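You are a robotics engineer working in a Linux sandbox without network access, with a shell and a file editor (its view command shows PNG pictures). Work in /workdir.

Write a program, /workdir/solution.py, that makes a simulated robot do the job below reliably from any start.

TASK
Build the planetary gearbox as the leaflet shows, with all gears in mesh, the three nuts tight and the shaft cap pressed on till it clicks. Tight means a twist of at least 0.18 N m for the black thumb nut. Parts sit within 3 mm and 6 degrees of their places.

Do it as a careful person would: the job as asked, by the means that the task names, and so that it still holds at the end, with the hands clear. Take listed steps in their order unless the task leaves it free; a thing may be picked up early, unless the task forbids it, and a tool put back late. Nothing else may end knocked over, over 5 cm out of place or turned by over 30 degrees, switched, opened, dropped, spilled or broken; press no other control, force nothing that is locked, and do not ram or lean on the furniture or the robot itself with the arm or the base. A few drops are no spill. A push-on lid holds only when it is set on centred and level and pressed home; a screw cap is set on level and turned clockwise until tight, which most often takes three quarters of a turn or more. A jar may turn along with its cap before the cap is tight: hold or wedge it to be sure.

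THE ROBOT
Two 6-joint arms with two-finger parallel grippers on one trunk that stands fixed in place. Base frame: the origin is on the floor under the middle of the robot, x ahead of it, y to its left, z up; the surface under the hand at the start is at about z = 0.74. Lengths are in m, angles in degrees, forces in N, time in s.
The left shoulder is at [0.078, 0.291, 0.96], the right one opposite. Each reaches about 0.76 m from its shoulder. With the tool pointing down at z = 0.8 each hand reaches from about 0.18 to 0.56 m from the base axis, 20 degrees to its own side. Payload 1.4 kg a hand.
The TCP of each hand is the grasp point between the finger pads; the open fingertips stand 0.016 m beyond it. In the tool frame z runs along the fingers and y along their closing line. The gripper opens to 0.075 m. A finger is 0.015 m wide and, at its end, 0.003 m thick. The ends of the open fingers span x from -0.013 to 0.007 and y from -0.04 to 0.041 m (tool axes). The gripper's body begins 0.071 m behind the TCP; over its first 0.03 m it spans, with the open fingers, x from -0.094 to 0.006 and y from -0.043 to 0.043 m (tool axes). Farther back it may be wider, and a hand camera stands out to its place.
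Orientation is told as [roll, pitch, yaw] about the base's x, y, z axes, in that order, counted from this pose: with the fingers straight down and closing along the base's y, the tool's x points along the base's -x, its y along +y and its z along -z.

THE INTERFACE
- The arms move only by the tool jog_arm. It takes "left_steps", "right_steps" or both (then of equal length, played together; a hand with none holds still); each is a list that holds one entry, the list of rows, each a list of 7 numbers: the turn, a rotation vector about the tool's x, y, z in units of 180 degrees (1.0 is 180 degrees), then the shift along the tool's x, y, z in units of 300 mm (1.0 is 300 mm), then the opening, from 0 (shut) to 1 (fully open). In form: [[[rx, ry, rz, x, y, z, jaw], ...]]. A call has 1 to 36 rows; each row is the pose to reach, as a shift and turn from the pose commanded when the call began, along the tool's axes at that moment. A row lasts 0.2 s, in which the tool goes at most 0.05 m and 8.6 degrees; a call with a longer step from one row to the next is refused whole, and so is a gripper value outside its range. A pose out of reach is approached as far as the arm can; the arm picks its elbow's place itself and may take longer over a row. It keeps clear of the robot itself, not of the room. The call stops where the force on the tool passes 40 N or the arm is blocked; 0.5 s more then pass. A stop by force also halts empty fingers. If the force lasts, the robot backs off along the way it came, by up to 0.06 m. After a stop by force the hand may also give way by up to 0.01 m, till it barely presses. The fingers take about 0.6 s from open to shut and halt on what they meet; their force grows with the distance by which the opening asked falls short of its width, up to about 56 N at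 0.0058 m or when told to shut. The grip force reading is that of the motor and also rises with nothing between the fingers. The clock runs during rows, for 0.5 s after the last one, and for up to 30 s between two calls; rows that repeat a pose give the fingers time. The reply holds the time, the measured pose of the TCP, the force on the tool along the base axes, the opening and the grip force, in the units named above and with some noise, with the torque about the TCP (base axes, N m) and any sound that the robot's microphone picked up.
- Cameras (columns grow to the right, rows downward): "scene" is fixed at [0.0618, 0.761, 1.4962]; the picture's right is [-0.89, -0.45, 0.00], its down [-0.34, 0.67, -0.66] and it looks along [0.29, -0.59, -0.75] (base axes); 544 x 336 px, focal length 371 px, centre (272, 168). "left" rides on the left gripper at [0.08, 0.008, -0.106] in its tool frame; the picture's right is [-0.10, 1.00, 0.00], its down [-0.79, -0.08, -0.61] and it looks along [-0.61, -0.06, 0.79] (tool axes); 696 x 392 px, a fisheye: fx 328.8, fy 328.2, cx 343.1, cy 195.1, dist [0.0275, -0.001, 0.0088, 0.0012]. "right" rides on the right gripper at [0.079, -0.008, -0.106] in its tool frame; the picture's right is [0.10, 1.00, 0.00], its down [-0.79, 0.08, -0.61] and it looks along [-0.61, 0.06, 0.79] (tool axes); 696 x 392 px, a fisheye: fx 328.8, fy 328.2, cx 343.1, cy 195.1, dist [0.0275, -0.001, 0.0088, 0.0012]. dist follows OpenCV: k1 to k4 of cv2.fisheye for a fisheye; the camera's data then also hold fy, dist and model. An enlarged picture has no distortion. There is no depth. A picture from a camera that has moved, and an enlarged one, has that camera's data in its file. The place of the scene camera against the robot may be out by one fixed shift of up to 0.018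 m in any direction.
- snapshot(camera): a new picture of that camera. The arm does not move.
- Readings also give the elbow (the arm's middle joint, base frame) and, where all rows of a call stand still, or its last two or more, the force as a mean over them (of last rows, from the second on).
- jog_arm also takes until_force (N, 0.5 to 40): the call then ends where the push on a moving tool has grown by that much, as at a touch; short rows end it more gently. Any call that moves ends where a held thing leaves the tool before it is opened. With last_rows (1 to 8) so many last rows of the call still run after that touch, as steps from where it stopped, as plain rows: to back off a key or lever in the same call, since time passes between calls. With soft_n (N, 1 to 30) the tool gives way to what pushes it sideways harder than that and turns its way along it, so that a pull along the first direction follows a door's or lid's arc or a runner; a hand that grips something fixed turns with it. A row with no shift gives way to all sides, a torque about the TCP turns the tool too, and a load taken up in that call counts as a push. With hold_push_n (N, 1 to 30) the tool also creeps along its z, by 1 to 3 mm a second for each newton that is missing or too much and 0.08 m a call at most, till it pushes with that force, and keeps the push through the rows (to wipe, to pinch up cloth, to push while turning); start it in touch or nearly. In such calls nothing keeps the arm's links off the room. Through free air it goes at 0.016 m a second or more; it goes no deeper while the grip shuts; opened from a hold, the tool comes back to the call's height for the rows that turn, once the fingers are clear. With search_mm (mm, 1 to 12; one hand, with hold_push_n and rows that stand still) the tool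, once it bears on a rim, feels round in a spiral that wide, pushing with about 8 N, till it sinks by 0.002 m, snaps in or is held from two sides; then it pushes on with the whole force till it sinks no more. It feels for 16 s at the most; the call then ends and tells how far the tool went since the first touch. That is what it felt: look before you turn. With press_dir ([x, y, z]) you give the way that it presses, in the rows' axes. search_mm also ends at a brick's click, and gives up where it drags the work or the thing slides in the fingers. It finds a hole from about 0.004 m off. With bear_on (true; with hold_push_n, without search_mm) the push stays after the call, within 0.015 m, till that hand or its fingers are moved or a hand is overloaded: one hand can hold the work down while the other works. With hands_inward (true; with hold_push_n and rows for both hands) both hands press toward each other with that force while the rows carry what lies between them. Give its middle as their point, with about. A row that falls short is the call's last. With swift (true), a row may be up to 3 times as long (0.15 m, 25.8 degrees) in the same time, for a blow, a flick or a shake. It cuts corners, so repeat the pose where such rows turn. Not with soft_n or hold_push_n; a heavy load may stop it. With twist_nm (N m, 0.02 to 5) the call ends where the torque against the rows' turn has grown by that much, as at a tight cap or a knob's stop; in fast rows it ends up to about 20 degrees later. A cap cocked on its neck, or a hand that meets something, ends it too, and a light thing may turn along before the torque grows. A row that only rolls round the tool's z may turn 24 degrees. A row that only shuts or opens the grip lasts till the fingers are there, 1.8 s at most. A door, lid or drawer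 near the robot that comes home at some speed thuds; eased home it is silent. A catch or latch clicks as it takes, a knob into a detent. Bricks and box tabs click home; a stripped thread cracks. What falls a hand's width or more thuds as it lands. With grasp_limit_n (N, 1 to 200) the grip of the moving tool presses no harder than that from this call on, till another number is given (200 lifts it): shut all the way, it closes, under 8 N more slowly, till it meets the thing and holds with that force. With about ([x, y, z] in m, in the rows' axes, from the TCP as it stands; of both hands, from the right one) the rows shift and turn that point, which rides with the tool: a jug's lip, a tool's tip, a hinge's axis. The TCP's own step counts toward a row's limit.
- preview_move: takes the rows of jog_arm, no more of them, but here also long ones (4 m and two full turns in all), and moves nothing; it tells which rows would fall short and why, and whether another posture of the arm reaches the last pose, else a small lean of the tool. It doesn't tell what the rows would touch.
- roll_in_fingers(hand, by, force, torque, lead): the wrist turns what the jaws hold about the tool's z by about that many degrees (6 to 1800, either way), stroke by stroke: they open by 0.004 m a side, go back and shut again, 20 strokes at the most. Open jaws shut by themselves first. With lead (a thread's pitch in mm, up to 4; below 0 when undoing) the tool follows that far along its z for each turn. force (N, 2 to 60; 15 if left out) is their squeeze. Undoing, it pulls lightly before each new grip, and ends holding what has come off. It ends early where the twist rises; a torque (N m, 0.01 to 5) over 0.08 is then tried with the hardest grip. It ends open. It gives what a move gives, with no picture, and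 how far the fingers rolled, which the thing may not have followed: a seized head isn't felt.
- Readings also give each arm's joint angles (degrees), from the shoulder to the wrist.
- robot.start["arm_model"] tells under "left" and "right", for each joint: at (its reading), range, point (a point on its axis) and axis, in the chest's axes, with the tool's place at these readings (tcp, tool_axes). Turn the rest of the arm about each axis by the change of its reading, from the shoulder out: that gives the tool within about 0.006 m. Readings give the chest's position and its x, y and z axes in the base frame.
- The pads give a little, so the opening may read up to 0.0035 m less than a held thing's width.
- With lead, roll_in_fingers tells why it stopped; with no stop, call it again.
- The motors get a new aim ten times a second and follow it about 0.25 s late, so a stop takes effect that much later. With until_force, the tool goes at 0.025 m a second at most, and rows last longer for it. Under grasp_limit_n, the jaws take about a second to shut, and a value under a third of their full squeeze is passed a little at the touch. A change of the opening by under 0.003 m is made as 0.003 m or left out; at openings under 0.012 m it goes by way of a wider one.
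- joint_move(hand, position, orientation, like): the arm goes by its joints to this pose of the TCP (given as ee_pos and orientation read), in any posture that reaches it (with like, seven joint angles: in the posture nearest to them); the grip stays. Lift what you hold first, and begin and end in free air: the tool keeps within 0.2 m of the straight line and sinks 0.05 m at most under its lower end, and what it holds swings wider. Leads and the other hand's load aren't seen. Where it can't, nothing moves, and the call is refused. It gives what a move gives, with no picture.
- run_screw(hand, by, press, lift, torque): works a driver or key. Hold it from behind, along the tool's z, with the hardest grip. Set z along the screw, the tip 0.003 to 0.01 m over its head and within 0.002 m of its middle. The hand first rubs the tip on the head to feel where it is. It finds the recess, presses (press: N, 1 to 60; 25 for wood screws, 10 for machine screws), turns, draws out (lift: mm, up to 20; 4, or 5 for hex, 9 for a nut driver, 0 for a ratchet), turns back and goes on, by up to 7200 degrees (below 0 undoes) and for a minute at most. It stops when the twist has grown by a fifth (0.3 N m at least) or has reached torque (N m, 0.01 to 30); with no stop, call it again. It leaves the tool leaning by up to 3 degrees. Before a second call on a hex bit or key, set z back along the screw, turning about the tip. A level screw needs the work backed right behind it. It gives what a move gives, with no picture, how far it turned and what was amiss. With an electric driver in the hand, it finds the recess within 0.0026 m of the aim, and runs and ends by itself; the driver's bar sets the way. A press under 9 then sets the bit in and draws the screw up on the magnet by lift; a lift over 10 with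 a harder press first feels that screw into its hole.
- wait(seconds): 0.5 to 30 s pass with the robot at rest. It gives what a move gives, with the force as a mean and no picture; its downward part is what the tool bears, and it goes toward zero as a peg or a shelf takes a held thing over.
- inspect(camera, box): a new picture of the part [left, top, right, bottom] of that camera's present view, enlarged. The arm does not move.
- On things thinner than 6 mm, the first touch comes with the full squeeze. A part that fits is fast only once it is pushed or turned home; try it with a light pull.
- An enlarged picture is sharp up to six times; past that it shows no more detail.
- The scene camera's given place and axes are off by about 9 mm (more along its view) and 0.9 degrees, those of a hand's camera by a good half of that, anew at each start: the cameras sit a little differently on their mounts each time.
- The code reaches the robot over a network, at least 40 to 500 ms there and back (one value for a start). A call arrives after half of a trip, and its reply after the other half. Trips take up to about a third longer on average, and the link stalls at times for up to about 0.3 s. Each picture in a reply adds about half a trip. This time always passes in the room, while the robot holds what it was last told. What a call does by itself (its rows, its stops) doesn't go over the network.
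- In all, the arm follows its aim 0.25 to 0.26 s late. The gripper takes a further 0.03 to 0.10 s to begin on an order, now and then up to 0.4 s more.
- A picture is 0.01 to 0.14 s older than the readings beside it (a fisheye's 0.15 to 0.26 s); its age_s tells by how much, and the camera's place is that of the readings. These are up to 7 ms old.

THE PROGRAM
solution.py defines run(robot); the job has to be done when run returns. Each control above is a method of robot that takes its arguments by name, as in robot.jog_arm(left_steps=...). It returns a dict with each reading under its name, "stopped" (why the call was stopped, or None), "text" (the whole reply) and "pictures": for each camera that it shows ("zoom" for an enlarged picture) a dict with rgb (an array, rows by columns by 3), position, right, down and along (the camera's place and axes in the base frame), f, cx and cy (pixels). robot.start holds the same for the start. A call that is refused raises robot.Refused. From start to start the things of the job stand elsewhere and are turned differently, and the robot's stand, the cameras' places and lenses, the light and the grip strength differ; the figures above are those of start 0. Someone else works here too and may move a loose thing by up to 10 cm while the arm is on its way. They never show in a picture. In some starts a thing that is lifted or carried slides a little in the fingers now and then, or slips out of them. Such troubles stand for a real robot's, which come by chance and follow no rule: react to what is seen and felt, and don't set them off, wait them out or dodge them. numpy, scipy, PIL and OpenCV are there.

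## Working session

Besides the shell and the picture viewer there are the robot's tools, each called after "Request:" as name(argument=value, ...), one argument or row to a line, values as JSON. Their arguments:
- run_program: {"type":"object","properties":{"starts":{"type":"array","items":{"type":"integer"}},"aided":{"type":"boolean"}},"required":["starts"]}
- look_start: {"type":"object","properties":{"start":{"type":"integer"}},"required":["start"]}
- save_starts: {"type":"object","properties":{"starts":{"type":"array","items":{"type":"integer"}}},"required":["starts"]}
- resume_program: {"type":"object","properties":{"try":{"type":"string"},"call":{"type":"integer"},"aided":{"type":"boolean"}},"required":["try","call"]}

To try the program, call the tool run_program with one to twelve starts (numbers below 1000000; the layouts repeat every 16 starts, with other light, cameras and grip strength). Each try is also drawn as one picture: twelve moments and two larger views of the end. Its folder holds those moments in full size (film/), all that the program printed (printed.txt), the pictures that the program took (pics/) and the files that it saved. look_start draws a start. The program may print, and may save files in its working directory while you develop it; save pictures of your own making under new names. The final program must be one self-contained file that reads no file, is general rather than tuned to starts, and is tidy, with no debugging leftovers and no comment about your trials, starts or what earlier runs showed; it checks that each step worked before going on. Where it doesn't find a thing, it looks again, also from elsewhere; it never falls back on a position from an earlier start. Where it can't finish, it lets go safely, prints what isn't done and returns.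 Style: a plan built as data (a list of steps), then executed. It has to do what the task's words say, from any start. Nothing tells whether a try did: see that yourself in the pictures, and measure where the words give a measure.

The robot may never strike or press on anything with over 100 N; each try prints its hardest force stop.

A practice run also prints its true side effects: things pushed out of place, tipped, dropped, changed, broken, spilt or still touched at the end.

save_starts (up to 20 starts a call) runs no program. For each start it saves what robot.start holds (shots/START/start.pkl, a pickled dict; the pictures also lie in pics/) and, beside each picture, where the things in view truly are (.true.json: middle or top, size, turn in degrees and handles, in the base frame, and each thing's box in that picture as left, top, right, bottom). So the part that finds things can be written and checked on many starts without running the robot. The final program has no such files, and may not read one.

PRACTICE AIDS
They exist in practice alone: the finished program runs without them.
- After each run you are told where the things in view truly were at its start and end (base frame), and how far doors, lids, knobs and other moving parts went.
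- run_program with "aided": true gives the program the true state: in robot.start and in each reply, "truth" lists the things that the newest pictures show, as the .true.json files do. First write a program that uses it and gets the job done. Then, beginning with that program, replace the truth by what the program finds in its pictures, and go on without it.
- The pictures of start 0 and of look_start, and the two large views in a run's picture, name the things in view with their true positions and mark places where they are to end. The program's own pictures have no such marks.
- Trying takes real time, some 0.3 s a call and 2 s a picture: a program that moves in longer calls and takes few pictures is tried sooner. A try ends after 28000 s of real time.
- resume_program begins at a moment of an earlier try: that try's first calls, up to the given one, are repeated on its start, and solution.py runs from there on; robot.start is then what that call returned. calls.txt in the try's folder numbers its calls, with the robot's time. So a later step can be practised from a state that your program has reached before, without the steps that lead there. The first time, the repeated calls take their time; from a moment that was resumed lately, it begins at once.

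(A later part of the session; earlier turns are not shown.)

```bash
cd /workdir && cat src/h_scene.py src/i_ways.py
```

```text
# ------------------------------------------------------------------ finding the parts and keeping track of them

GOOD_FIT, SURE_FIT = 0.5, 0.75
SAFE = TABLE + 150
UNKNOWN_PLACE = [8, 8, 2.5, 0.2, 0.2, 60]
HOME_SPOTS = {"left": (400, 400), "right": (400, -200)}
SEARCH_SPOTS = [(440, 110), (540, -180), (520, 420), (320, -280), (320, 480), (320, 230), (320, -40), (640, -220), (580, 200),
                (480, -420), (600, -30), (460, 600)]
CALIBRATION_VIEWS = [(-70, 0, -10), (-30, 15, 15), (30, -15, 15), (70, 0, -10)]  # turn, bank, least tilt


class Trouble(Exception):
    """A step didn't go as meant."""


class Scene:
    """The two arms, the parts that have been found, and those that are still missing."""

    def __init__(self, robot, kinds):
        self.belief = Belief()
        self.left, self.right = self.arms = [Arm(robot, side, self.belief) for side in ("left", "right")]
        self.bodies, self.missing = [], [Body(self.belief, kind) for kind in kinds]
        self.base = next(body for body in self.missing if body.kind == "base")
        self.working = None

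    def use(self, arm):
        """Gets the other arm out of the way."""
        if arm is not self.working:
            self.park(self.right if arm is self.left else self.left)
            self.working = arm
        return arm

    def park(self, arm):
        self.travel(arm, pose((270, 440 * arm.sign, TABLE + 225), attitude(30 * arm.sign, 0)))

    def travel(self, arm, end, level=SAFE, **options):
        """Goes up to a safe level, across, and down to a pose."""
        start = arm.at()
        ends = [shifted(tool, UP * max(level - tool[2, 3], 0)) for tool in (start, end)]
        if arm.move(*ends, end, stride=30 if arm.load else 42, **options)["stopped"]:
            raise Trouble("the arm was stopped on its way")

    def vantage(self, arm, point, distance, turn=0.0, bank=0.0, least_tilt=-10):
        """A pose at a safe height from which the camera sees a point clear of the fingers."""
        for tilt, farther in itertools.product(range(least_tilt, 50, 5), (0, 40, 80)):
            axes = attitude(arm.bearing(point) + turn, tilt, bank)
            tool = pose(point - axes @ ((distance + farther) * np.array([-0.33, 0, 0.944]) + arm.mount[:3, 3]), axes)
            if tool[2, 3] >= SAFE and arm.ease(tool) > 3:
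                return tool
        return None

    def in_the_way(self, arm, body):
        """All that may hide a body from an arm's camera."""
        here = body.at()[:3, 3]
        others = [(other.shape, other.at()) for other in self.bodies if other is not body]
        return [(shape, at) for shape, at in others if norm(at[:2, 3] - here[:2]) < 130] + hand_blocks(arm.at(), arm.gap)

    def sight(self, arm, view, body):
        """Fits a body in a view. Returns the fit and a function that takes it into the belief."""
        view.camera, expected = arm.camera(), body.at()
        slopes = self.belief.slopes(lambda: inverse(arm.camera()) @ body.at(), [*arm.slots(), *arm.mount_error, *body.slots()])
        ray = apply(inverse(expected), view.camera[:3, 3])
        before = slopes @ self.belief.spread @ slopes.T + spread_of(0.12, 0.05 + 4 / body.shape.radius)
        before[:3, :3] += np.outer(ray, ray) * (0.07 / body.shape.radius) ** 2
        fit = best_fit(view, body.shape, expected, before, self.in_the_way(arm, body))
        return fit, lambda: self.belief.absorb(slopes, before, difference(fit.at, expected), fit.spread)

    def observe(self, arm, view, body):
        """Whether a body is seen about where it is believed to be; if so, the belief is sharpened."""
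        fit, take = self.sight(arm, view, body)
        if fit.score >= GOOD_FIT:
            take()
        return fit.score >= GOOD_FIT

    def track(self, arm, view, body, drift):
        """Like observe, for a body that may have moved by about drift since it was last seen."""
        fit, take = self.sight(arm, view, body)
        if fit.score < SURE_FIT:
            spread = self.belief.spread.copy()
            self.belief.loosen(body.slot, drift)
            moved, take_moved = self.sight(arm, view, body)
            if moved.score > max(fit.score + 0.05, GOOD_FIT):
                fit, take = moved, take_moved
            else:
                self.belief.spread = spread
        if fit.score >= GOOD_FIT:
            take()
        return fit.score >= GOOD_FIT

    def lose(self, body):
        self.bodies.remove(body)
        self.missing.append(body)

    def view_of(self, arm, body, extra=15):
        return arm.look(apply(body.at(), UP * body.shape.height / 3), max(body.shape.radius, body.shape.height / 2) + extra)

    def visit(self, arm, body, distance=260):
        """Goes to look at a body."""
        tool = self.vantage(self.use(arm), body.at()[:3, 3], distance)
        if tool is not None:
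            self.travel(arm, tool, rest=2)
        return tool is not None and self.observe(arm, self.view_of(arm, body, 30), body)

    def find_fingers(self, arm):
        """Learns how the camera sits from where it sees the open fingertips."""
        view = arm.look(apply(arm.at(), (0, 0, 8)), 52)
        slopes = self.belief.slopes(lambda: inverse(arm.camera()) @ arm.at(), arm.mount_error)
        before = slopes @ self.belief.spread @ slopes.T + spread_of((0.5, 0.3, 0.5), 0.8)
        tips = Fingertips(arm.gap)
        fit = max((refine(view, tips, at, arm.at(), before, reach=2.5) for at in search(view, tips, arm.at(), 20)),
                  key=lambda fit: fit.score)
        if fit.score >= GOOD_FIT:
            self.belief.absorb(slopes, before, difference(fit.at, arm.at()), fit.spread)

    def calibrate(self, arm, point):
        """Learns an arm's errors by looking at the largest part near a point from all sides."""
        near = [body for body in self.bodies if norm(body.at()[:2, 3] - point) < 230]
        for body in sorted(near, key=lambda body: norm(body.at()[:2, 3] - point) - 5 * body.shape.radius)[:1]:
            for turn, bank, tilt in CALIBRATION_VIEWS:
                tool = self.vantage(arm, body.at()[:3, 3], 290, turn, bank, tilt)
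                if tool is not None:
                    self.travel(arm, tool, rest=2)
                    view = self.view_of(arm, body, 60)
                    for other in [body, *sorted(set(near) - {body}, key=lambda other: -other.shape.radius)]:
                        if view.inside(view.project(other.at()[:3, 3]), 50):
                            self.observe(arm, view, other)

    def discover(self, arm, spot, kinds=SHAPES):
        """Looks down on a spot of the table and takes in the missing parts round it."""
        spot = np.r_[spot, TABLE]
        tool = self.vantage(self.use(arm), spot, 350, -0.7 * arm.bearing(spot), least_tilt=10)
        if tool is None:
            return
        self.travel(arm, tool, rest=2)
        for colour, width, seen in sorted(Overview(arm).spots(), key=lambda found: -found[1]):
            point, eye = apply(arm.camera(), seen), arm.camera()[:3, 3]
            wanted = {body.kind: body for body in self.missing if body.kind in kinds and body.shape.colour == colour
                      and body.shape.radius < width < 2.2 * body.shape.radius + body.shape.height + 8}
            if wanted and norm(point - spot) < 240 and not any(self.shows_at(body, colour, point, eye) for body in self.bodies):
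                self.identify(arm, point, list(wanted.values()))

    @staticmethod
    def shows_at(body, colour, point, eye):
        """Whether a known body accounts for a patch of colour."""
        ray = (eye - point) / (eye - point)[2]
        heights = body.at()[2, 3] + np.linspace(0, body.shape.height, 5) - point[2]
        miss = norm((point + np.outer(heights, ray) - body.at()[:3, 3])[:, :2]).min()
        return miss < (0.5 * body.shape.radius + 12 if colour == body.shape.colour else body.shape.radius)

    def identify(self, arm, point, wanted):
        """Looks closer at a patch of colour and takes it for the wanted part that fits it best, if any does."""
        view = arm.look(point, max(body.shape.radius + body.shape.height / 3 for body in wanted) + 25)
        trials = []
        for body in wanted:
            middle = view.on_level(view.project(point), TABLE + 2 + min(body.shape.height / 2, 0.3 * body.shape.radius + 12))
            body.attach(None, upright((*middle[:2], TABLE + 2.5)), UNKNOWN_PLACE)
            trials.append((*self.sight(arm, view, body), body))
        fit, _, body = max(trials, key=lambda trial: trial[0].score)
        if fit.score >= GOOD_FIT + 0.05:
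            body.attach(None, upright((*fit.at[:2, 3], TABLE + 2.5), yaw_of(fit.at)), [20, 20, 2.5, 0.2, 0.2, 5])
            if self.observe(arm, view, body):
                self.missing.remove(body)
                self.bodies.append(body)

    def arm_for(self, point):
        return min(self.arms, key=lambda arm: norm(arm.shoulder[:2] - point[:2]))

    def look_for_missing(self, first=()):
        for spot in [*first, *SEARCH_SPOTS]:
            if self.missing:
                self.discover(self.arm_for(spot), spot)

    def survey(self):
        """Learns both arms' errors and finds the whole kit."""
        for arm in (self.right, self.left):
            self.use(arm).set_opening(JAW)
            spot = HOME_SPOTS[arm.side]
            self.travel(arm, self.vantage(arm, np.r_[spot, TABLE], 350), rest=2)
            self.find_fingers(arm)
            self.discover(arm, spot, set(SHAPES) - {"base"})
            self.calibrate(arm, spot)
        for spot in SEARCH_SPOTS:
            if self.base in self.missing:
                self.discover(self.left, spot, ["base"])
        if self.base in self.missing:
            raise Trouble("the base wasn't found")
        for arm in self.arms:
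            self.visit(arm, self.base, 300)
        self.look_for_missing()
# ------------------------------------------------------------------ choosing an arm, a grip and a way to the seat

NIP = np.array([0.5, 0.0, 12.5])
TILTS = (0, 10, 20, 28, 36, 44)
ROUND = range(0, 180, 15)
GRIPS = {  # where in the part, direction of closing, width, height of the fingertips
    "base": [((0, 0), a, 8, 92) for a in ROUND],
    "spacer": [((0, 0), a, 16, 2) for a in ROUND],
    "red carrier": [(polar(21, a), a + 90, 17, 2.5) for a in THIRDS],
    "yellow carrier": [(polar(21, a), a + 90, 17, 21) for a in THIRDS],
    "ring": [(polar(51, a + b), a + b, 6, 13.5) for a in THIRDS for b in (30, 45, 60, 75, 90)],
    "planet": [((0, 0), a, 16, 11.5) for a in ROUND],
    "sun": [((0, 0), a, 18, 23) for a in ROUND],
    "bridge": [(polar(r, a), a + 90, 18, 1.8) for a in THIRDS for r in (30, 42)],
    "nut": [((0, 0), a, 26, 2) for a in ROUND],
    "crank": [((0, 0), a, 28, 2) for a in range(45, 136, 15)] + [((38, 0), a, 14, 16) for a in ROUND],
    "cap": [((0, 0), a, 18, 3.5) for a in ROUND],
}
OPEN_TO_TAKE, OPEN_TO_LEAVE = 15.0, 8.0


class Grip:
    """A way to hold a part: the tool's pose in the part's frame."""

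    def __init__(self, xy, closing, width, tips, tilt):
        axes = attitude(closing - 90, tilt)
        depth = ((NIP - FINGER[0].corners) @ axes[2]).max()
        self.hold = pose(np.r_[xy, tips + depth] - axes @ NIP, axes)
        self.width, self.tips, self.tilt = width, tips, tilt


def grips_of(kind):
    return [Grip(xy, closing + flip, width, tips, tilt)
            for tilt in TILTS for xy, closing, width, tips in GRIPS[kind] for flip in (0, 180)]


class Seat:
    """Where a part is to go: a place in a host's frame, the yaws allowed there, and the top of what it slides onto."""

    def __init__(self, host, place, yaws, entry):
        self.host, self.place, self.yaws, self.entry = host, place, yaws, entry

    def at(self, yaw, above=0.0):
        local = upright(self.place + above * UP, yaw)
        return self.host.at() @ local if self.host else local

    def depth(self):
        return self.entry - self.place[2]


class Room:
    """Rates poses of the hand among the things as they stand."""

    def __init__(self, bodies):
        self.points = np.vstack([apply(body.at(), body.shape.skin) for body in bodies])
        self.known = {}

    def rate(self, arm, tool, gap, most):
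        """The strain of going down to a pose and the height at which the hand has to stop above it, at most `most`."""
        key = (arm.side, gap, *np.round(tool[:3].ravel(), 1))
            self.known[key] = np.inf, 0.0
            if arm.ease(tool) > 2:
                above = max(headroom(tool, gap, self.points, 2.0), TABLE - lowest_point(tool, gap))
                ease = min(arm.ease(shifted(tool, UP * rise)) for rise in (above, max(SAFE - tool[2, 3], 0)))
                if ease > 2:
                    self.known[key] = (max(22 - ease, 0) / 10) ** 2, above
        strain, above = self.known[key]
        return (strain + above / 7 if above <= most else np.inf), above

    def landing(self, arm, hold, width, seat):
        """The cost, yaw and height of the best way to let a held part into a seat."""
        rated = [(self.rate(arm, seat.at(yaw) @ hold, width + OPEN_TO_LEAVE, max(seat.depth() - 6, 1.5)), yaw) for yaw in seat.yaws]
        return min((cost, yaw, above) for (cost, above), yaw in rated)


def best_way(arms, bodies, candidates, seats):
    """The cheapest choice of part, arm, grip and seat, led by its cost; None if there is none."""
    room, best = Room(bodies), None
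    after = Room([body for body in bodies if body not in candidates])
    takings = []
    for body, arm in itertools.product(candidates, arms):
        at = body.at()
        for grip in grips_of(body.kind) if norm(at[:2, 3] - arm.shoulder[:2]) < 720 else ():
            cost = ((grip.tilt - 10) / 12) ** 2 + room.rate(arm, at @ grip.hold, grip.width + OPEN_TO_TAKE, 1.0)[0]
            takings.append((cost, body, arm, grip))
    for cost, body, arm, grip in sorted(takings, key=lambda taking: taking[0]):
        if cost == np.inf or (best and cost > best[0]):
            break
        for seat in seats:
            total = cost + after.landing(arm, grip.hold, grip.width, seat)[0]
            if total < (best[0] if best else np.inf):
                best = total, body, arm, grip, seat
    return best
```

```bash
cd /workdir && cat src/j_work.py src/k_plan.py hooks.py m_dev.py cfg.py build.py load.py
```

```text
# ------------------------------------------------------------------ taking parts and putting them in their seats

PUSHED = [8, 8, 0.5, 0.1, 0.1, 10]
IN_HAND = [0.7, 0.7, 0.6, 0.7, 0.7, 1.5]
SLID = [3, 3, 3, 5, 5, 5]
SEATED = [0.3, 0.3, 0.25, 0.3, 0.3, 0.3]
UNSEATED = [0.5, 0.5, 6, 3, 3, 10]
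TURNING = ("red carrier", "yellow carrier", "planet", "sun", "crank", "nut")
SLOW = 12.0


class Workshop(Scene):
    """The moves that the building is made of."""

    def __init__(self, robot, kinds):
        super().__init__(robot, kinds)
        self.seated = []

    def loose(self, kind):
        return [body for body in self.bodies if body.kind == kind and body not in self.seated]

    def rise(self, arm, level=SAFE):
        tool = arm.at()
        arm.move(shifted(tool, UP * max(level - tool[2, 3], 0)), stride=SLOW, rest=2)

    def take(self, arm, body, grip):
        """Looks at a part from just above, goes down and grips it."""
        self.use(arm).opening = grip.width + OPEN_TO_TAKE
        planned, clear = body.at(), UP * (body.shape.height - grip.tips + 12)
        self.travel(arm, shifted(planned @ grip.hold, clear + 12 * UP), rest=2)
        if not self.track(arm, self.view_of(arm, body, 25), body, PUSHED):
            self.lose(body)
            raise Trouble(f"the {body.kind} is no longer where it was")
        tool = body.at() @ grip.hold
        if norm(difference(tool, planned @ grip.hold)) > 14:
            raise Trouble(f"the {body.kind} has been moved")
        arm.move(shifted(tool, clear), tool, stride=8, rest=2)
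        if norm(difference(arm.at(), tool)[:3]) > 1.2:
            arm.move(tool, rest=2)
        arm.set_opening(0)
        if not grip.width - 4.5 < arm.gap < grip.width + 2.5:
            arm.set_opening(grip.width + OPEN_TO_TAKE)
            self.rise(arm)
            self.belief.loosen(body.slot, PUSHED)
            raise Trouble(f"the grip on the {body.kind} missed")
        at = body.at()
        off_centre = (inverse(arm.at()) @ at @ grip.hold @ pose(NIP))[1, 3]
        body.attach(arm, shifted(at, -off_centre * arm.at()[:3, 1]), IN_HAND)
        arm.load = body

    def let_go(self, arm, grip, host, at, sigmas):
        body, arm.load = arm.load, None
        arm.set_opening(grip.width + OPEN_TO_LEAVE)
        body.attach(host, at, sigmas)
        self.rise(arm)

    def free_spot(self, wish):
        """The place nearest to a wish where the base has bare table all round it, or None."""
        self.travel(self.use(self.left), self.vantage(self.left, wish, 350), rest=2)
        overview = Overview(self.left)
        hues = cv2.medianBlur(overview.rgb, 9) + 1.0
        hues /= hues.sum(2, keepdims=True)
        from_base = norm(GROUND[..., :2] - self.base.at()[:2, 3])
        around = overview.valid & (np.abs(from_base - 92) < 6)
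        if not around.any():
            return None
        bare = (overview.valid & (norm(hues - np.median(hues[around], axis=0)) < 0.04)) | (from_base < 88)
        room = CELL * cv2.distanceTransform(bare.astype(np.uint8), cv2.DIST_L2, 5)
        best = np.unravel_index((norm(GROUND - wish) + 6 * np.maximum(92 - room, 0)).argmin(), room.shape)
        return GROUND[best] if room[best] > 80 else None

    def draw_base_near(self):
        """Sets the base down where both arms reach all over it, unless it stands there."""
        at = self.base.at()
        nearest = min(body.at()[0, 3] for body in self.bodies)
        wish = np.array([max(nearest + 35, 330), at[1, 3], TABLE])
        spot = self.free_spot(wish) if at[0, 3] > wish[0] + 25 else None
        if spot is None or spot[0] > at[0, 3] - 15:
            return
        seat = Seat(None, np.r_[spot[:2], at[2, 3]], [yaw_of(at)], at[2, 3])
        way = best_way(self.arms, self.bodies, [self.base], [seat])
        if way is None:
            raise Trouble("the base is out of reach")
        _, _, arm, grip, _ = way
        self.take(arm, self.base, grip)
        end = seat.at(seat.yaws[0]) @ grip.hold
        arm.move(shifted(arm.at(), 14 * UP), stride=5)
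        arm.move(shifted(end, 12 * UP), stride=SLOW)
        arm.move(end, stride=3, rest=2)
        at = self.base.at()
        self.let_go(arm, grip, None, upright(np.r_[at[:2, 3], seat.place[2]], yaw_of(at)), [4, 4, 1, 0.15, 0.15, 3])
        if not self.visit(arm, self.base):
            self.lose(self.base)
            raise Trouble("the base didn't get where it was to go")

    def landmarks(self, seat):
        """The parts of the gearbox that tell best where a seat is."""
        rings = [body for body in self.seated if body.kind in ("ring", "bridge")]
        return [self.base, *rings[-1:], *([seat.host] if seat.host is not self.base else [])]

    def watch(self, arm, seat, body):
        """Takes one picture of the gearbox and a part. Returns whether the part was seen."""
        for part in self.seated:
            self.belief.loosen(part.slot, [0.05, 0.05, 0, 0, 0, 1.0 if part.kind in TURNING else 0.05])
        self.belief.loosen(self.base.slot, [0.3, 0.3, 0, 0, 0, 0.2])
        middle = 0.65 * apply(body.at(), UP * body.shape.height / 3) + 0.35 * apply(self.base.at(), 40 * UP)
        view = arm.look(middle, 80)
        seen = [self.track(arm, view, part, PUSHED if part is self.base else [0, 0, 0, 0, 0, 15 if part.kind in TURNING else 0])
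                for part in self.landmarks(seat)]
        if not any(seen):
            raise Trouble("the gearbox isn't where it was")
        return self.track(arm, view, body, SLID if body is arm.load else UNSEATED)

    def line_up(self, arm, seat, yaw, above, within):
        """Brings the held part to a height over its seat, looking and correcting until it is there."""
        body = arm.load
        for _ in range(4):
            if not self.watch(arm, seat, body):
                raise Trouble(f"the {body.kind} isn't seen in the hand")
            miss = difference(body.at(), seat.at(yaw, above))
            if norm(miss[:2]) < within and abs(miss[2]) < 3 and norm(miss[3:]) < 2:
                return
            goal = seat.at(yaw, above) @ inverse(body.local())
            arm.move(shifted(goal, UP * max(miss[2], 0)), goal, stride=SLOW, rest=2)

    def insert(self, arm, grip, seat):
        """Carries the held part over its seat and slides it on as far as the hand can follow. Returns its yaw."""
        body = arm.load
        room = Room([other for other in self.bodies if other is not body])
        cost, yaw, above = room.landing(arm, inverse(body.local()), grip.width, seat)
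        if cost == np.inf:
            raise Trouble(f"the {body.kind} can't be brought to its seat as it is held")

        def tool(height):
            return seat.at(yaw, height) @ inverse(body.local())

        over_all = self.base.at()[2, 3] + SHAFT_TOP + 12 - seat.at(yaw)[2, 3]
        self.rise(arm, tool(over_all)[2, 3])
        self.travel(arm, tool(over_all), rest=2)
        self.line_up(arm, seat, yaw, seat.depth() + 5, 1.2)
        entered = max(above, seat.depth() - 9)
        reply = arm.move(tool(seat.depth() + 3), tool(entered), stride=2.5, until_force=16)
        seen = self.watch(arm, seat, body)
        miss = difference(body.at(), seat.at(yaw, entered))
        dlog("entered", miss, reply["stopped"])
        if not seen or miss[2] > 3 or norm(miss[:2]) > 2.5:
            raise Trouble(f"the {body.kind} didn't slide on")
        if entered > above + 1:
            arm.move(tool(above + 0.5), stride=5, until_force=20)
            dlog("down", difference(body.at(), seat.at(yaw, above)), reply["stopped"])
        return yaw

    def sits(self, arm, seat, body):
        """Whether a part is seen to be down in its seat."""
        if not self.watch(arm, seat, body):
            return False
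        miss = difference(body.at(), seat.at(yaw_of(body.local())))
        dlog("sits", body.kind, miss)
        return norm(miss[:2]) < 2 and abs(miss[2]) < 1.6 and norm(miss[3:5]) < 3

    def fit_part(self, kind, seats):
        """Takes a part of a kind and puts it into one of some seats, which is struck off."""
        nearest = sorted(self.loose(kind), key=lambda body: norm(body.at()[:2, 3] - self.base.at()[:2, 3]))
        way = best_way(self.arms, self.bodies, nearest[:1], seats)
        if way is None:
            raise Trouble(f"there is no way to bring the {kind} to its seat")
        cost, body, arm, grip, seat = way
        dlog("WAY", kind, arm.side, "tilt", grip.tilt, "cost %.1f" % cost)
        self.take(arm, body, grip)
        yaw = self.insert(arm, grip, seat)
        self.let_go(arm, grip, seat.host, seat.at(yaw), np.add(SEATED, [0, 0, 0, 0, 0, 4 if kind in TURNING else 0]))
        if not self.sits(arm, seat, body):
            raise Trouble(f"the {kind} doesn't sit in its seat")
        self.seated.append(body)
        seats.remove(seat)
# ------------------------------------------------------------------ the plan

ANY_YAW = range(0, 360, 15)


def on_posts(z):
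    return lambda shop: [Seat(shop.base, np.r_[polar(POST_CIRCLE, a), z], ANY_YAW, POST_TOP) for a in THIRDS]


def on_shaft(z):
    return lambda shop: [Seat(shop.base, z * UP, ANY_YAW, SHAFT_TOP)]


def over_posts(z):
    return lambda shop: [Seat(shop.base, z * UP, THIRDS, POST_TOP)]


def last_seated(shop, kind):
    return [body for body in shop.seated if body.kind == kind][-1]


def on_pins(kind, z):
    """Planets on a carrier's pins, turned so that their teeth meet the gaps of the ring."""
    def seats(shop):
        host = last_seated(shop, kind)
        phase = -3 * yaw_of(host.local())
        return [Seat(host, np.r_[polar(PIN_CIRCLE, a), z], phase + np.arange(0, 360, 30), z + 18) for a in THIRDS]
    return seats


def between_planets(kind, z):
    """A sun gear on the shaft, turned so that its teeth meet the gaps of a carrier's planets."""
    return lambda shop: [Seat(shop.base, z * UP, 4 * yaw_of(last_seated(shop, kind).local()) + np.arange(0, 360, 30), SHAFT_TOP)]


def on_hexagon(shop):
    return [Seat(last_seated(shop, "sun"), 36 * UP, range(30, 360, 60), 47)]


PLAN = [
    ("spacer", 3, on_posts(14)),
    ("red carrier", 1, on_shaft(14)),
    ("ring", 1, over_posts(24)),
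    ("planet", 3, on_pins("red carrier", 10)),
    ("yellow carrier", 1, between_planets("red carrier", 24)),
    ("ring", 1, over_posts(52)),
    ("planet", 3, on_pins("yellow carrier", 28)),
    ("sun", 1, between_planets("yellow carrier", 52)),
    ("bridge", 1, over_posts(80)),
    ("nut", 3, on_posts(88)),
    ("crank", 1, on_hexagon),
    ("cap", 1, on_shaft(101)),
]
# ---- dev hooks (not part of the final program)
import os, pickle, sys, time, types, io
np.set_printoptions(precision=2, suppress=True, linewidth=170)
class DEV: calls=0; n=0; views=[]; log=None; t=0.0; keep=False
def dlog(*a):
    if DEV.log is None: DEV.log=open('dev.txt','w',buffering=1)
    print(f'[{DEV.calls} {DEV.t:.0f}s]',*a,file=DEV.log)
class Counting:
    def __init__(s,robot): s.r=robot; s.start=robot.start; s.Refused=robot.Refused
    def __getattr__(s,name):
        def call(**kw):
            DEV.calls+=1
            r=getattr(s.r,name)(**kw); DEV.t=r.get('time',DEV.t); DEV.last=r
            if name not in ('inspect','snapshot'):
                side=kw.get('hand') or ('left' if 'left_steps' in kw else 'right')
                opts={k:v for k,v in kw.items() if not k.endswith('_steps')}; rows=kw.get(side+'_steps',[[]])[0]
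                extra=[l for l in r['text'].split('\n') if not l.startswith(('left','right','time','chest'))]
                dlog('  ',name,side,len(rows),opts or '',np.array(r[side+'_ee_pos'])*1000,r[side+'_orientation'],'F',r[side+'_contact_force'],'T',r[side+'_wrist_torque'],'gap %.1f'%(1000*r[side+'_finger_gap']),r[side+'_finger_force'],' | '.join(extra)[:300])
            if 'truth' in r: DEV.truth=r['truth']
            return r
        return call
def overlay(view,shape,at,others,name):
    im=np.ascontiguousarray((255*(view.rgb[...,::-1]/255)**0.7).astype(np.uint8)); o=Outline(view,shape,at,others)
    for p,w in zip(o.pixels,o.weight): cv2.circle(im,tuple(int(v) for v in p*16),16,(0,255,0) if w>0.5 else (255,0,255),-1,cv2.LINE_AA,4)
    cv2.putText(im,name,(5,24),0,0.8,(255,255,255),2); os.makedirs('fits',exist_ok=True); cv2.imwrite('fits/'+name.replace(' ','_')+'.jpg',im,[1,80])
_sight=Scene.sight
def sight(self,arm,view,body):
    t=time.time(); exp=body.at(); fit,take=_sight(self,arm,view,body); DEV.n+=1
    name=f'{DEV.n:04d} c{DEV.calls} {body.kind} {fit.score:.2f}'
    dlog(f'fit {DEV.n}',arm.side[0],body.kind,f'score {fit.score:.2f} n {fit.count} d',difference(fit.at,exp),'at',fit.at[:3,3],f'yaw {yaw_of(fit.at):.1f} ({time.time()-t:.1f}s)')
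    oth=self.in_the_way(arm,body); overlay(view,body.shape,fit.at,oth,name)
    if DEV.keep: DEV.views.append(dict(n=DEV.n,kind=body.kind,rgb=view.rgb.astype(np.uint8),f=view.f,c=view.centre,cam=view.camera,at=fit.at,exp=exp,tool=arm.at(),gap=arm.gap,score=fit.score))
    return fit,take
Scene.sight=sight
_ff=Scene.find_fingers
def ff(self,arm):
    lk=arm.look; got=[]
    arm.look=lambda *a:(got.append(lk(*a)),got[-1])[1]
    _ff(self,arm); del arm.look; v=got[0]; v.camera=arm.camera(); overlay(v,Fingertips(arm.gap),arm.at(),(),f'0000 tips {arm.side}')
    dlog('mount',arm.side,self.belief.mean[arm.mount_error])
Scene.find_fingers=ff
def dump(scene):
    sd=np.sqrt(np.diag(scene.belief.spread))
    for a in scene.arms: dlog(a.side,'errors',scene.belief.mean[a.errors],'sd',sd[a.errors],'mount',scene.belief.mean[a.mount_error],sd[a.mount_error])
    for b in scene.bodies: dlog(' ',b.kind,b.at()[:3,3],'yaw %.1f'%yaw_of(b.at()),sd[b.slot])
    dlog('missing',[b.kind for b in scene.missing])
class Saver(pickle.Pickler):
    def persistent_id(s,o):
        if isinstance(o,Counting): return ('robot',)
        if isinstance(o,Shape): return ('shape',next(k for k,v in SHAPES.items() if v is o))
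        if isinstance(o,type) and globals().get(o.__name__) is o and o.__module__==Scene.__module__: return ('class',o.__name__)
def save(obj,name):
    with open(name,'wb') as f: Saver(f).dump((obj,DEV.calls,DEV.n))
def restore(name,robot):
    class U(pickle.Unpickler):
        def persistent_load(s,p): return robot if p[0]=='robot' else SHAPES[p[1]] if p[0]=='shape' else globals()[p[1]]
    obj,DEV.calls,DEV.n=U(open(name,'rb')).load(); return obj
import traceback
def run(robot):
    robot=Counting(robot); DEV.keep=False
    cfg=dict(resume=None,stop=20); exec(open('/workdir/cfg.py').read(),cfg)
    if cfg['resume']:
        shop=restore('/workdir/runs/'+cfg['resume'],robot)
        for a in shop.arms:
            if a.side+'_ee_pos' in robot.start: a.read(robot.start)
    else:
        shop=Workshop(robot,['base']+[k for k,n,_ in PLAN for _ in range(n)]); shop.survey(); dump(shop); shop.draw_base_near(); shop.k=0
    steps=[(k,f,n) for k,n,f in PLAN for _ in range(n)]
    try:
        while len(shop.seated)<cfg['stop']:
            k=len(shop.seated); kind,f,n=steps[k]; save(shop,f'state_{k:02d}_c{DEV.calls}.pkl'); dlog('STEP',k,kind)
            seats=[s for s in f(shop) if not any(b.kind==kind and norm(b.at()[:3,3]-s.at(0)[:3,3])<6 for b in shop.seated)]
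            shop.fit_part(kind,seats)
        save(shop,f'state_{len(shop.seated):02d}_c{DEV.calls}.pkl')
    except Trouble as e: print('TROUBLE',e); dlog('TROUBLE',e)
    print('seated',len(shop.seated))
resume=None; stop=15
"""build.py main.py [nohooks] -> solution.py"""
import glob,sys
parts=[open(f).read().rstrip()+'\n' for f in sorted(glob.glob('/workdir/src/[a-y]_*.py'))]
extra=[open(f).read().rstrip()+'\n' for f in sys.argv[1:]]
open('/workdir/solution.py','w').write('\n\n'.join(parts+extra))
import glob,pickle,sys
for _f in sorted(glob.glob('/workdir/src/[a-y]_*.py')): exec(compile(open(_f).read(),_f,'exec'))
from mont import mont
def view_of(p):
    R=np.c_[p['right'],p['down'],p['along']]; u,s,vt=np.linalg.svd(R)
    return View(p['rgb'],p['f'],p['cx'],p['cy'],pose(np.array(p['position'])*1000,u@vt))
def draw(view,items,scale=1,gamma=0.7,crop=None):
    im=(255*(view.rgb[...,::-1]/255)**gamma).astype(np.uint8)
    if scale!=1: im=cv2.resize(im,None,fx=scale,fy=scale,interpolation=cv2.INTER_CUBIC)
    im=np.ascontiguousarray(im); allp=[]
    for k,(shape,at) in enumerate(items):
        o=Outline(view,shape,at,[it for j,it in enumerate(items) if j!=k]); allp.append(o.pixels)
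        for p,sil in zip(o.pixels,o.weight>0.5):
            cv2.circle(im,tuple(int(v) for v in ((p+0.5)*scale-0.5)*16),14,(0,255,0) if sil else (255,0,255),-1,cv2.LINE_AA,4)
    if crop and len(allp[0]):
        lo=np.maximum(allp[0].min(0)-15,0)*scale; hi=(allp[0].max(0)+15)*scale
        im=im[int(lo[1]):int(hi[1]),int(lo[0]):int(hi[0])]; s=crop/max(im.shape[:2]); im=cv2.resize(im,None,fx=s,fy=s,interpolation=cv2.INTER_AREA if s<1 else cv2.INTER_CUBIC)
    return im
from scipy.spatial import cKDTree
np.set_printoptions(precision=2,suppress=True,linewidth=170)
def solve_shape(make,par,views,ats,free,reach=(2,1,0.6,0.4,0.3,0.3),prior=None,psig=1.5,others=None,verbose=True):
    """joint Gauss-Newton on shape parameters and one pose per view; prior: list of (mean,spread)"""
    par=dict(par); p0=dict(par); ats=list(ats)
    for R in reach:
        S=make(par); Sd=[make({**par,k:par[k]+0.05}) for k in free]; n=len(free)
        H=np.zeros((n+6*len(views),)*2); g=np.zeros(len(H)); sc=[]
        for i,v in enumerate(views):
            ot=others[i] if others else ()
            pm,ps=prior[i] if prior else (ats[i],spread_of(10,3))
            f=refine(v,S,ats[i],pm,ps,ot,reach=R); ats[i]=at=f.at; sc.append(f.score)
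            o=Outline(v,S,at,ot); s=v.scale_at(at[:3,3]); w=max(R*s*0.7,1)
            off,sure=match(*o.peaks(int(2.5*w+2)),w); W=sure*o.weight/(0.1*s+0.3)**2*0.25
            J=np.zeros((len(off),len(H))); J[:,n+6*i:n+6*i+6]=o.slopes(at)
            key=lambda p,a,w:np.c_[p,w*3]
            for k,S2 in enumerate(Sd):
                r2=S2.edges(apply(inverse(at),v.camera[:3,3])); d,j=cKDTree(key(r2[:,:3],0,r2[:,6:9])).query(key(o.points,0,o.away))
                dp=r2[j,:3]-o.points; al=o.along+r2[j,3:6]; al/=norm(al)[:,None]+1e-9
                dp-=(dp*al).sum(1)[:,None]*al
                dp[norm(dp)>0.2]=0
                J[:,k]=((v.project(apply(at,o.points+dp))-o.pixels)*o.normals).sum(1)/0.05
            H+=J.T@(J*W[:,None]); g+=J.T@(W*off); F=np.linalg.inv(ps)
            H[n+6*i:n+6*i+6,n+6*i:n+6*i+6]+=F; g[n+6*i:n+6*i+6]-=F@difference(at,pm)
        for k,name in enumerate(free): H[k,k]+=1/psig**2; g[k]-=(par[name]-p0[name])/psig**2
        x=np.linalg.solve(H,g); sd=np.sqrt(np.diag(np.linalg.inv(H)))
        for k,name in enumerate(free): par[name]+=x[k]
        ats=[nudged(a,x[n+6*i:n+6*i+6]) for i,a in enumerate(ats)]
    if verbose: print('  '.join(f'{k}={par[k]:.2f}({sd[j]:.2f})' for j,k in enumerate(free)),'| scores',np.round(sc,2))
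    return par,ats

def vw(e): return View(e['rgb'],e['f'],*e['c'],e['cam'])
```

```bash
cd /workdir && ls runs/010_start16 runs/010_start16/pics runs/010_start16/fits | head -150 && cut -c1-220 runs/010_start16/dev.txt | tail -70
```

```text
runs/010_start16:
calls.txt
dev.txt
film
film.png
fits
pics
printed.txt
solution.py

runs/010_start16/fits:
0000_tips_left.jpg
0000_tips_right.jpg
0001_c7_ring_0.15.jpg
0002_c7_bridge_0.97.jpg
0003_c7_bridge_0.97.jpg
0004_c8_sun_0.83.jpg
0005_c8_sun_0.83.jpg
0006_c9_planet_0.76.jpg
0007_c9_planet_0.76.jpg
0008_c10_planet_0.78.jpg
0009_c10_planet_0.78.jpg
0010_c11_planet_0.79.jpg
0011_c11_planet_0.79.jpg
0012_c12_planet_0.78.jpg
0013_c12_planet_0.77.jpg
0014_c13_planet_0.78.jpg
0015_c13_planet_0.78.jpg
0016_c14_planet_0.77.jpg
0017_c14_planet_0.77.jpg
0018_c15_nut_0.84.jpg
0019_c15_nut_0.84.jpg
0020_c16_nut_0.84.jpg
0021_c16_nut_0.84.jpg
0022_c17_nut_0.88.jpg
0023_c17_nut_0.88.jpg
0024_c18_spacer_0.36.jpg
0025_c18_cap_0.44.jpg
0026_c19_spacer_0.35.jpg
0027_c19_cap_0.37.jpg
0028_c20_spacer_0.39.jpg
0029_c20_cap_0.79.jpg
0030_c20_cap_0.64.jpg
0031_c22_bridge_0.93.jpg
0032_c22_nut_0.87.jpg
0033_c24_bridge_0.95.jpg
0034_c24_nut_0.88.jpg
0035_c26_bridge_0.90.jpg
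0036_c26_planet_0.82.jpg
0037_c26_nut_0.98.jpg
0038_c26_nut_0.88.jpg
0039_c28_bridge_0.83.jpg
0040_c28_planet_0.78.jpg
0041_c28_planet_0.82.jpg
0042_c28_planet_0.83.jpg
0043_c28_nut_0.81.jpg
0044_c28_nut_0.83.jpg
0045_c28_nut_0.77.jpg
0046_c28_cap_0.91.jpg
0047_c35_ring_0.32.jpg
0048_c36_ring_0.36.jpg
0049_c37_yellow_carrier_0.81.jpg
0050_c37_yellow_carrier_0.81.jpg
0051_c38_red_carrier_0.72.jpg
0052_c38_crank_0.22.jpg
0053_c38_red_carrier_0.72.jpg
0054_c39_spacer_0.98.jpg
0055_c39_spacer_0.98.jpg
0056_c40_spacer_0.92.jpg
0057_c40_spacer_0.93.jpg
0058_c41_spacer_0.95.jpg
0059_c41_spacer_0.95.jpg
0060_c43_red_carrier_0.74.jpg
0061_c43_spacer_0.96.jpg
0062_c43_spacer_0.90.jpg
0063_c43_spacer_0.93.jpg
0064_c45_red_carrier_0.82.jpg
0065_c45_yellow_carrier_0.83.jpg
0066_c45_spacer_0.94.jpg
0067_c45_spacer_0.90.jpg
0068_c45_spacer_0.92.jpg
0069_c47_red_carrier_0.88.jpg
0070_c47_yellow_carrier_0.84.jpg
0071_c47_spacer_0.94.jpg
0072_c47_spacer_0.90.jpg
0073_c47_spacer_0.90.jpg
0074_c49_red_carrier_0.64.jpg
0075_c49_spacer_0.92.jpg
0076_c49_spacer_0.89.jpg
0077_c68_base_0.16.jpg

runs/010_start16/pics:
000_left.json
000_left.png
000_right.json
000_right.png
000_scene.json
000_scene.png
004_zoom.json
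004_zoom.png
007_right.json
007_right.png
008_zoom.json
008_zoom.png
009_zoom.json
009_zoom.png
010_zoom.json
010_zoom.png
011_zoom.json
011_zoom.png
012_zoom.json
012_zoom.png
013_zoom.json
013_zoom.png
014_zoom.json
014_zoom.png
015_zoom.json
015_zoom.png
016_zoom.json
016_zoom.png
018_zoom.json
018_zoom.png
019_zoom.json
019_zoom.png
020_zoom.json
020_zoom.png
021_zoom.json
021_zoom.png
022_zoom.json
022_zoom.png
024_zoom.json
024_zoom.png
027_zoom.json
027_zoom.png
029_zoom.json
029_zoom.png
032_zoom.json
032_zoom.png
037_zoom.json
037_zoom.png
039_left.json
039_left.png
040_zoom.json
040_zoom.png
041_zoom.json
041_zoom.png
043_zoom.json
043_zoom.png
044_zoom.json
044_zoom.png
[21 17s]    jog_arm right 12  [ 486.4 -156.1  905.5] [-2.5, -5.8, -53.9] F [-4.7, -1.5, -0.8] T [0.01, 0.02, 0.03] gap 74.9 0.1 
[22 17s] fit 31 r bridge score 0.93 n 721 d [ 0.02 -4.04  1.6  -0.42 -0.01 -0.05] at [ 504.68 -186.81  743.97] yaw 9.1 (0.1s)
[22 17s] fit 32 r nut score 0.87 n 242 d [-4.52 -0.82  1.15  0.13  0.06  0.03] at [ 409.76 -236.73  743.17] yaw 15.2 (0.1s)
[23 19s]    jog_arm right 9  [ 434.3 -208.1  892.2] [12.0, -13.5, -13.9] F [2.5, 0.2, 0.2] T [-0.04, 0.04, -0.02] gap 74.9 0.2 
[24 19s] fit 33 r bridge score 0.95 n 638 d [-1.43  0.31 -0.5   0.14  0.32 -0.34] at [ 503.8  -183.02  740.75] yaw 8.2 (0.1s)
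[24 19s] fit 34 r nut score 0.88 n 249 d [ 1.02 -0.76 -3.66 -0.04 -0.07  0.  ] at [ 412.62 -234.16  742.44] yaw 15.4 (0.1s)
[25 23s]    jog_arm right 13  [ 423.5 -193.2  891. ] [-15.6, -11.4, 46.3] F [3.5, 1.3, -0.4] T [0.04, 0.0, 0.02] gap 74.9 0.0 
[26 23s] fit 35 r bridge score 0.90 n 682 d [ 0.5   2.38  1.53  0.17 -0.22  0.09] at [ 505.35 -180.68  742.87] yaw 8.4 (0.1s)
[26 23s] fit 36 r planet score 0.82 n 570 d [-0.07 -0.05 -0.47 -0.02 -0.31 -0.12] at [ 412.3  -146.33  742.01] yaw 13.2 (0.1s)
[26 23s] fit 37 r nut score 0.98 n 37 d [-2.17 -2.52  2.82 -0.01  0.06  0.26] at [488.33   0.94 743.79] yaw -14.7 (0.0s)
[26 23s] fit 38 r nut score 0.88 n 151 d [-1.17 -0.33  0.82 -0.   -0.25 -0.53] at [484.27 -56.2  742.65] yaw -15.3 (0.0s)
[27 26s]    jog_arm right 9  [ 490.4 -201.8  912.4] [1.7, 1.9, 86.8] F [-2.9, -0.9, -0.4] T [0.01, 0.0, -0.07] gap 74.9 0.1 
[28 26s] fit 39 r bridge score 0.83 n 719 d [-0.56 -1.61  0.23 -0.06  0.   -0.1 ] at [ 504.93 -183.91  741.34] yaw 8.3 (0.1s)
[28 26s] fit 40 r planet score 0.78 n 238 d [ 0.69 -0.07 -1.34 -0.11 -0.2   0.12] at [412.02  -9.52 741.08] yaw 9.7 (0.1s)
[28 26s] fit 41 r planet score 0.82 n 576 d [-0.26 -0.16  0.08  0.13 -0.1  -0.17] at [ 412.41 -145.89  741.73] yaw 13.3 (0.1s)
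[28 26s] fit 42 r planet score 0.83 n 197 d [ 0.48  0.16 -0.41  0.13  0.06 -0.03] at [412.18 -77.73 741.76] yaw -3.5 (0.1s)
[28 26s] fit 43 r nut score 0.81 n 251 d [-1.77  0.68 -0.71 -0.31 -0.17  0.12] at [487.13   2.83 742.23] yaw -14.5 (0.0s)
[28 26s] fit 44 r nut score 0.83 n 249 d [-0.99  1.43 -2.03 -0.24 -0.11  0.14] at [482.69 -55.91 741.98] yaw -15.2 (0.0s)
[28 26s] fit 45 r nut score 0.77 n 256 d [-0.87  0.65 -2.79  0.02 -0.07 -0.  ] at [ 409.92 -232.73  742.58] yaw 15.1 (0.1s)
[28 26s] fit 46 r cap score 0.91 n 70 d [-4.75 -3.09  6.23 -0.31 -0.1   0.69] at [411.76 -11.07 747.79] yaw 19.7 (0.1s)
[29 31s]    jog_arm right 19  [ 260.6 -437.   966.3] [-1.6, 2.7, -28.1] F [1.9, -0.9, 0.4] T [-0.04, -0.04, 0.02] gap 74.9 0.1 
[30 31s]    jog_arm left 1  [270.3 439.2 962.1] [0.1, -0.3, 30.2] F [-0.5, -1.0, -0.6] T [0.0, -0.02, 0.01] gap 74.9 0.1 
[31 33s]    jog_arm left 5  [369.2 384.1 964.7] [-0.1, -0.2, 16.0] F [-2.7, -1.3, -1.1] T [0.0, -0.03, 0.01] gap 74.9 0.0 
[32 33s] mount left [0. 0. 0. 0. 0. 0.]
[33 35s]    jog_arm left 5  [325.3 384.5 957.4] [0.0, -9.3, 5.1] F [2.5, 0.1, 0.9] T [0.0, 0.0, 0.04] gap 74.9 0.0 
[35 35s] fit 47 l ring score 0.32 n 681 d [-3.67 -4.16 -1.48  0.7  -0.12 -9.12] at [532.33 492.63 741.02] yaw -9.1 (0.8s)
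[36 35s] fit 48 l ring score 0.36 n 1052 d [ -8.03  -6.06   8.16   1.07   0.28 -29.41] at [358.77 490.64 750.66] yaw -29.4 (0.8s)
[37 35s] fit 49 l yellow carrier score 0.81 n 857 d [-29.44  -6.29  19.83   0.97  -2.32  43.38] at [519.48 325.89 762.33] yaw 43.4 (0.6s)
[37 35s] fit 50 l yellow carrier score 0.81 n 857 d [ 0.06 -0.07 19.78 -0.03 -2.51  0.  ] at [519.57 325.88 762.28] yaw 43.4 (0.3s)
[38 35s] fit 51 l red carrier score 0.72 n 745 d [  1.27   3.64   0.64  -0.05  -0.11 -50.96] at [343.17 317.78 743.14] yaw -51.0 (0.4s)
[38 35s] fit 52 l crank score 0.22 n 418 d [  26.96   12.78  -37.83   27.69   47.08 -134.29] at [368.48 327.16 704.67] yaw -142.4 (0.4s)
[38 35s] fit 53 l red carrier score 0.72 n 745 d [-0.    0.    0.64  0.02 -0.11  0.  ] at [343.17 317.79 743.14] yaw -51.0 (0.2s)
[39 35s] fit 54 l spacer score 0.98 n 226 d [-1.25  1.64 -0.09 -0.21 -0.42 -0.72] at [438.35 288.32 742.41] yaw -0.7 (0.1s)
[39 35s] fit 55 l spacer score 0.98 n 226 d [-0.    0.   -0.08 -0.21 -0.42 -0.08] at [438.35 288.32 742.42] yaw -0.8 (0.1s)
[40 35s] fit 56 l spacer score 0.92 n 235 d [-2.    0.16  0.77 -0.09 -0.24 18.17] at [399.01 385.51 743.27] yaw 18.2 (0.1s)
[40 35s] fit 57 l spacer score 0.93 n 235 d [ 0.01 -0.    0.75 -0.14 -0.21  0.27] at [399.02 385.51 743.25] yaw 18.4 (0.1s)
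[41 35s] fit 58 l spacer score 0.95 n 229 d [-1.63  1.46  0.21 -0.08 -0.19  1.59] at [420.51 337.07 742.71] yaw 1.6 (0.1s)
[41 35s] fit 59 l spacer score 0.95 n 233 d [ 0.01 -0.    0.21 -0.11 -0.22  1.91] at [420.52 337.07 742.71] yaw 3.5 (0.1s)
[42 43s]    jog_arm left 14  [346.1 302.1 920.5] [2.4, 9.3, -67.0] F [1.1, -0.9, 1.5] T [-0.03, 0.03, -0.01] gap 74.9 0.0 
[43 43s] fit 60 l red carrier score 0.74 n 749 d [-2.73 -5.25  0.45 -0.38 -0.12 -0.18] at [336.94 316.86 743.33] yaw -51.1 (0.2s)
[43 43s] fit 61 l spacer score 0.96 n 240 d [-0.03 -0.01 -0.11 -0.06 -0.51  0.31] at [419.28 337.73 742.49] yaw 3.5 (0.2s)
[43 43s] fit 62 l spacer score 0.90 n 236 d [ 0.16 -0.12 -0.76  0.09 -0.46  1.05] at [436.28 289.   741.59] yaw 0.1 (0.1s)
[43 43s] fit 63 l spacer score 0.93 n 241 d [-0.01  0.02 -0.03 -0.08 -0.16 -0.08] at [398.   386.45 742.77] yaw 18.0 (0.1s)
[44 46s]    jog_arm left 10  [272.7 297.7 904.4] [16.8, -16.8, -27.0] F [2.7, -0.4, 1.0] T [-0.03, -0.01, 0.01] gap 74.9 0.1 
[45 46s] fit 64 l red carrier score 0.82 n 759 d [ 1.01 -5.75  0.65 -0.38 -0.02  0.13] at [337.11 315.14 743.75] yaw -51.3 (0.2s)
[45 46s] fit 65 l yellow carrier score 0.83 n 427 d [ 0.23  0.35  0.05  0.05 -0.06 -0.  ] at [509.57 322.04 742.54] yaw 44.1 (0.1s)
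[45 46s] fit 66 l spacer score 0.94 n 224 d [ 0.9  -0.03 -0.64 -0.17 -0.37  0.3 ] at [418.13 338.89 741.83] yaw 4.0 (0.0s)
[45 46s] fit 67 l spacer score 0.90 n 224 d [ 1.06 -0.22 -0.98 -0.15 -0.28  0.03] at [435.36 290.26 741.69] yaw 0.4 (0.0s)
[45 46s] fit 68 l spacer score 0.92 n 222 d [ 0.46  0.   -0.24 -0.16 -0.29  0.38] at [396.31 387.46 742.34] yaw 18.7 (0.1s)
[46 50s]    jog_arm left 13  [278.1 325.8 901.7] [-14.3, -18.1, 33.6] F [2.2, 0.2, 0.3] T [0.03, 0.03, 0.01] gap 74.9 0.0 
[47 50s] fit 69 l red carrier score 0.88 n 749 d [-0.38 -0.86 -0.24 -0.19 -0.03  0.03] at [338.52 319.54 742.84] yaw -50.8 (0.2s)
[47 50s] fit 70 l yellow carrier score 0.84 n 888 d [-0.07  0.04  0.4  -0.1   0.09  0.05] at [509.29 321.85 742.68] yaw 44.1 (0.1s)
[47 50s] fit 71 l spacer score 0.94 n 221 d [ 1.11  0.18 -0.95 -0.16 -0.38  0.26] at [418.13 338.63 741.62] yaw 4.0 (0.0s)
[47 50s] fit 72 l spacer score 0.90 n 224 d [ 1.27 -0.03 -0.8  -0.3  -0.3   0.42] at [435.42 289.76 741.58] yaw 0.7 (0.0s)
[47 50s] fit 73 l spacer score 0.90 n 221 d [ 0.44  0.06 -0.66 -0.27 -0.27  0.33] at [396.15 387.02 742.2 ] yaw 18.9 (0.0s)
[48 54s]    jog_arm left 10  [355.3 336.9 913.6] [-1.8, 7.6, 72.8] F [-1.8, -1.0, 0.3] T [0.03, 0.0, -0.05] gap 74.9 0.1 
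[49 54s] fit 74 l red carrier score 0.64 n 713 d [ 0.15 -1.26  0.96 -0.23  0.1   0.02] at [338.21 318.57 744.06] yaw -51.1 (0.2s)
[49 54s] fit 75 l spacer score 0.92 n 238 d [ 0.32  0.43 -1.12 -0.09 -0.39  0.52] at [417.46 338.75 741.43] yaw 4.4 (0.0s)
[49 54s] fit 76 l spacer score 0.89 n 237 d [ 0.2   0.37 -0.94 -0.06 -0.2  -0.01] at [396.08 387.14 741.79] yaw 18.8 (0.0s)
[50 57s]    jog_arm left 15  [375.1 107.7 957.8] [-0.9, -12.7, -7.2] F [-2.6, 1.0, -1.6] T [-0.04, 0.0, 0.01] gap 74.9 0.1 
[52 60s]    jog_arm left 9  [ 341.9 -148.5  976. ] [-1.4, -32.6, -13.5] F [-2.7, 5.7, -2.2] T [-0.04, 0.03, -0.01] gap 74.9 0.1 
[54 64s]    jog_arm left 16  [455.2 411.3 956.6] [1.7, -12.9, 3.9] F [-3.9, -0.5, -0.8] T [0.05, 0.0, 0.02] gap 74.9 0.1 
[56 66s]    jog_arm left 7  [250.3 470.7 958.9] [2.0, -11.8, 10.0] F [2.1, 2.0, 0.8] T [0.02, 0.0, 0.03] gap 74.9 0.0 
[58 69s]    jog_arm left 8  [252.7 228.  957.7] [0.1, -13.1, -4.9] F [-1.2, 1.3, -1.8] T [-0.02, -0.01, -0.01] gap 74.9 0.0 
[60 71s]    jog_arm left 9  [251.2 -38.8 957.2] [-1.3, -12.5, -15.9] F [-1.6, 4.1, -1.4] T [-0.05, 0.02, 0.01] gap 74.9 0.0 
[62 74s]    jog_arm left 8  [ 426.7 -186.4  899.3] [-2.3, -47.3, -10.8] F [-3.1, 5.5, -0.7] T [-0.04, -0.01, -0.02] gap 74.9 0.1 
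[64 77s]    jog_arm left 12  [516.8 198.9 962.1] [0.9, -13.3, -3.4] F [-9.8, 1.7, -3.7] T [-0.06, -0.06, -0.01] gap 74.9 0.2 
[66 80s]    jog_arm left 8  [480.4 -25.5 932.1] [-0.6, -27.7, -9.4] F [3.3, -3.2, 1.0] T [-0.02, -0.01, 0.01] gap 74.9 0.0 
[68 80s] fit 77 l base score 0.16 n 951 d [23.6   4.18 18.85 -0.42 -0.6  35.19] at [680.47  23.59 761.35] yaw 35.2 (1.0s)
[69 85s]    jog_arm left 17  [388.5 587.8 960.2] [2.3, -12.2, 10.4] F [-3.9, -3.3, -2.0] T [0.05, 0.01, 0.04] gap 74.9 0.0 
```

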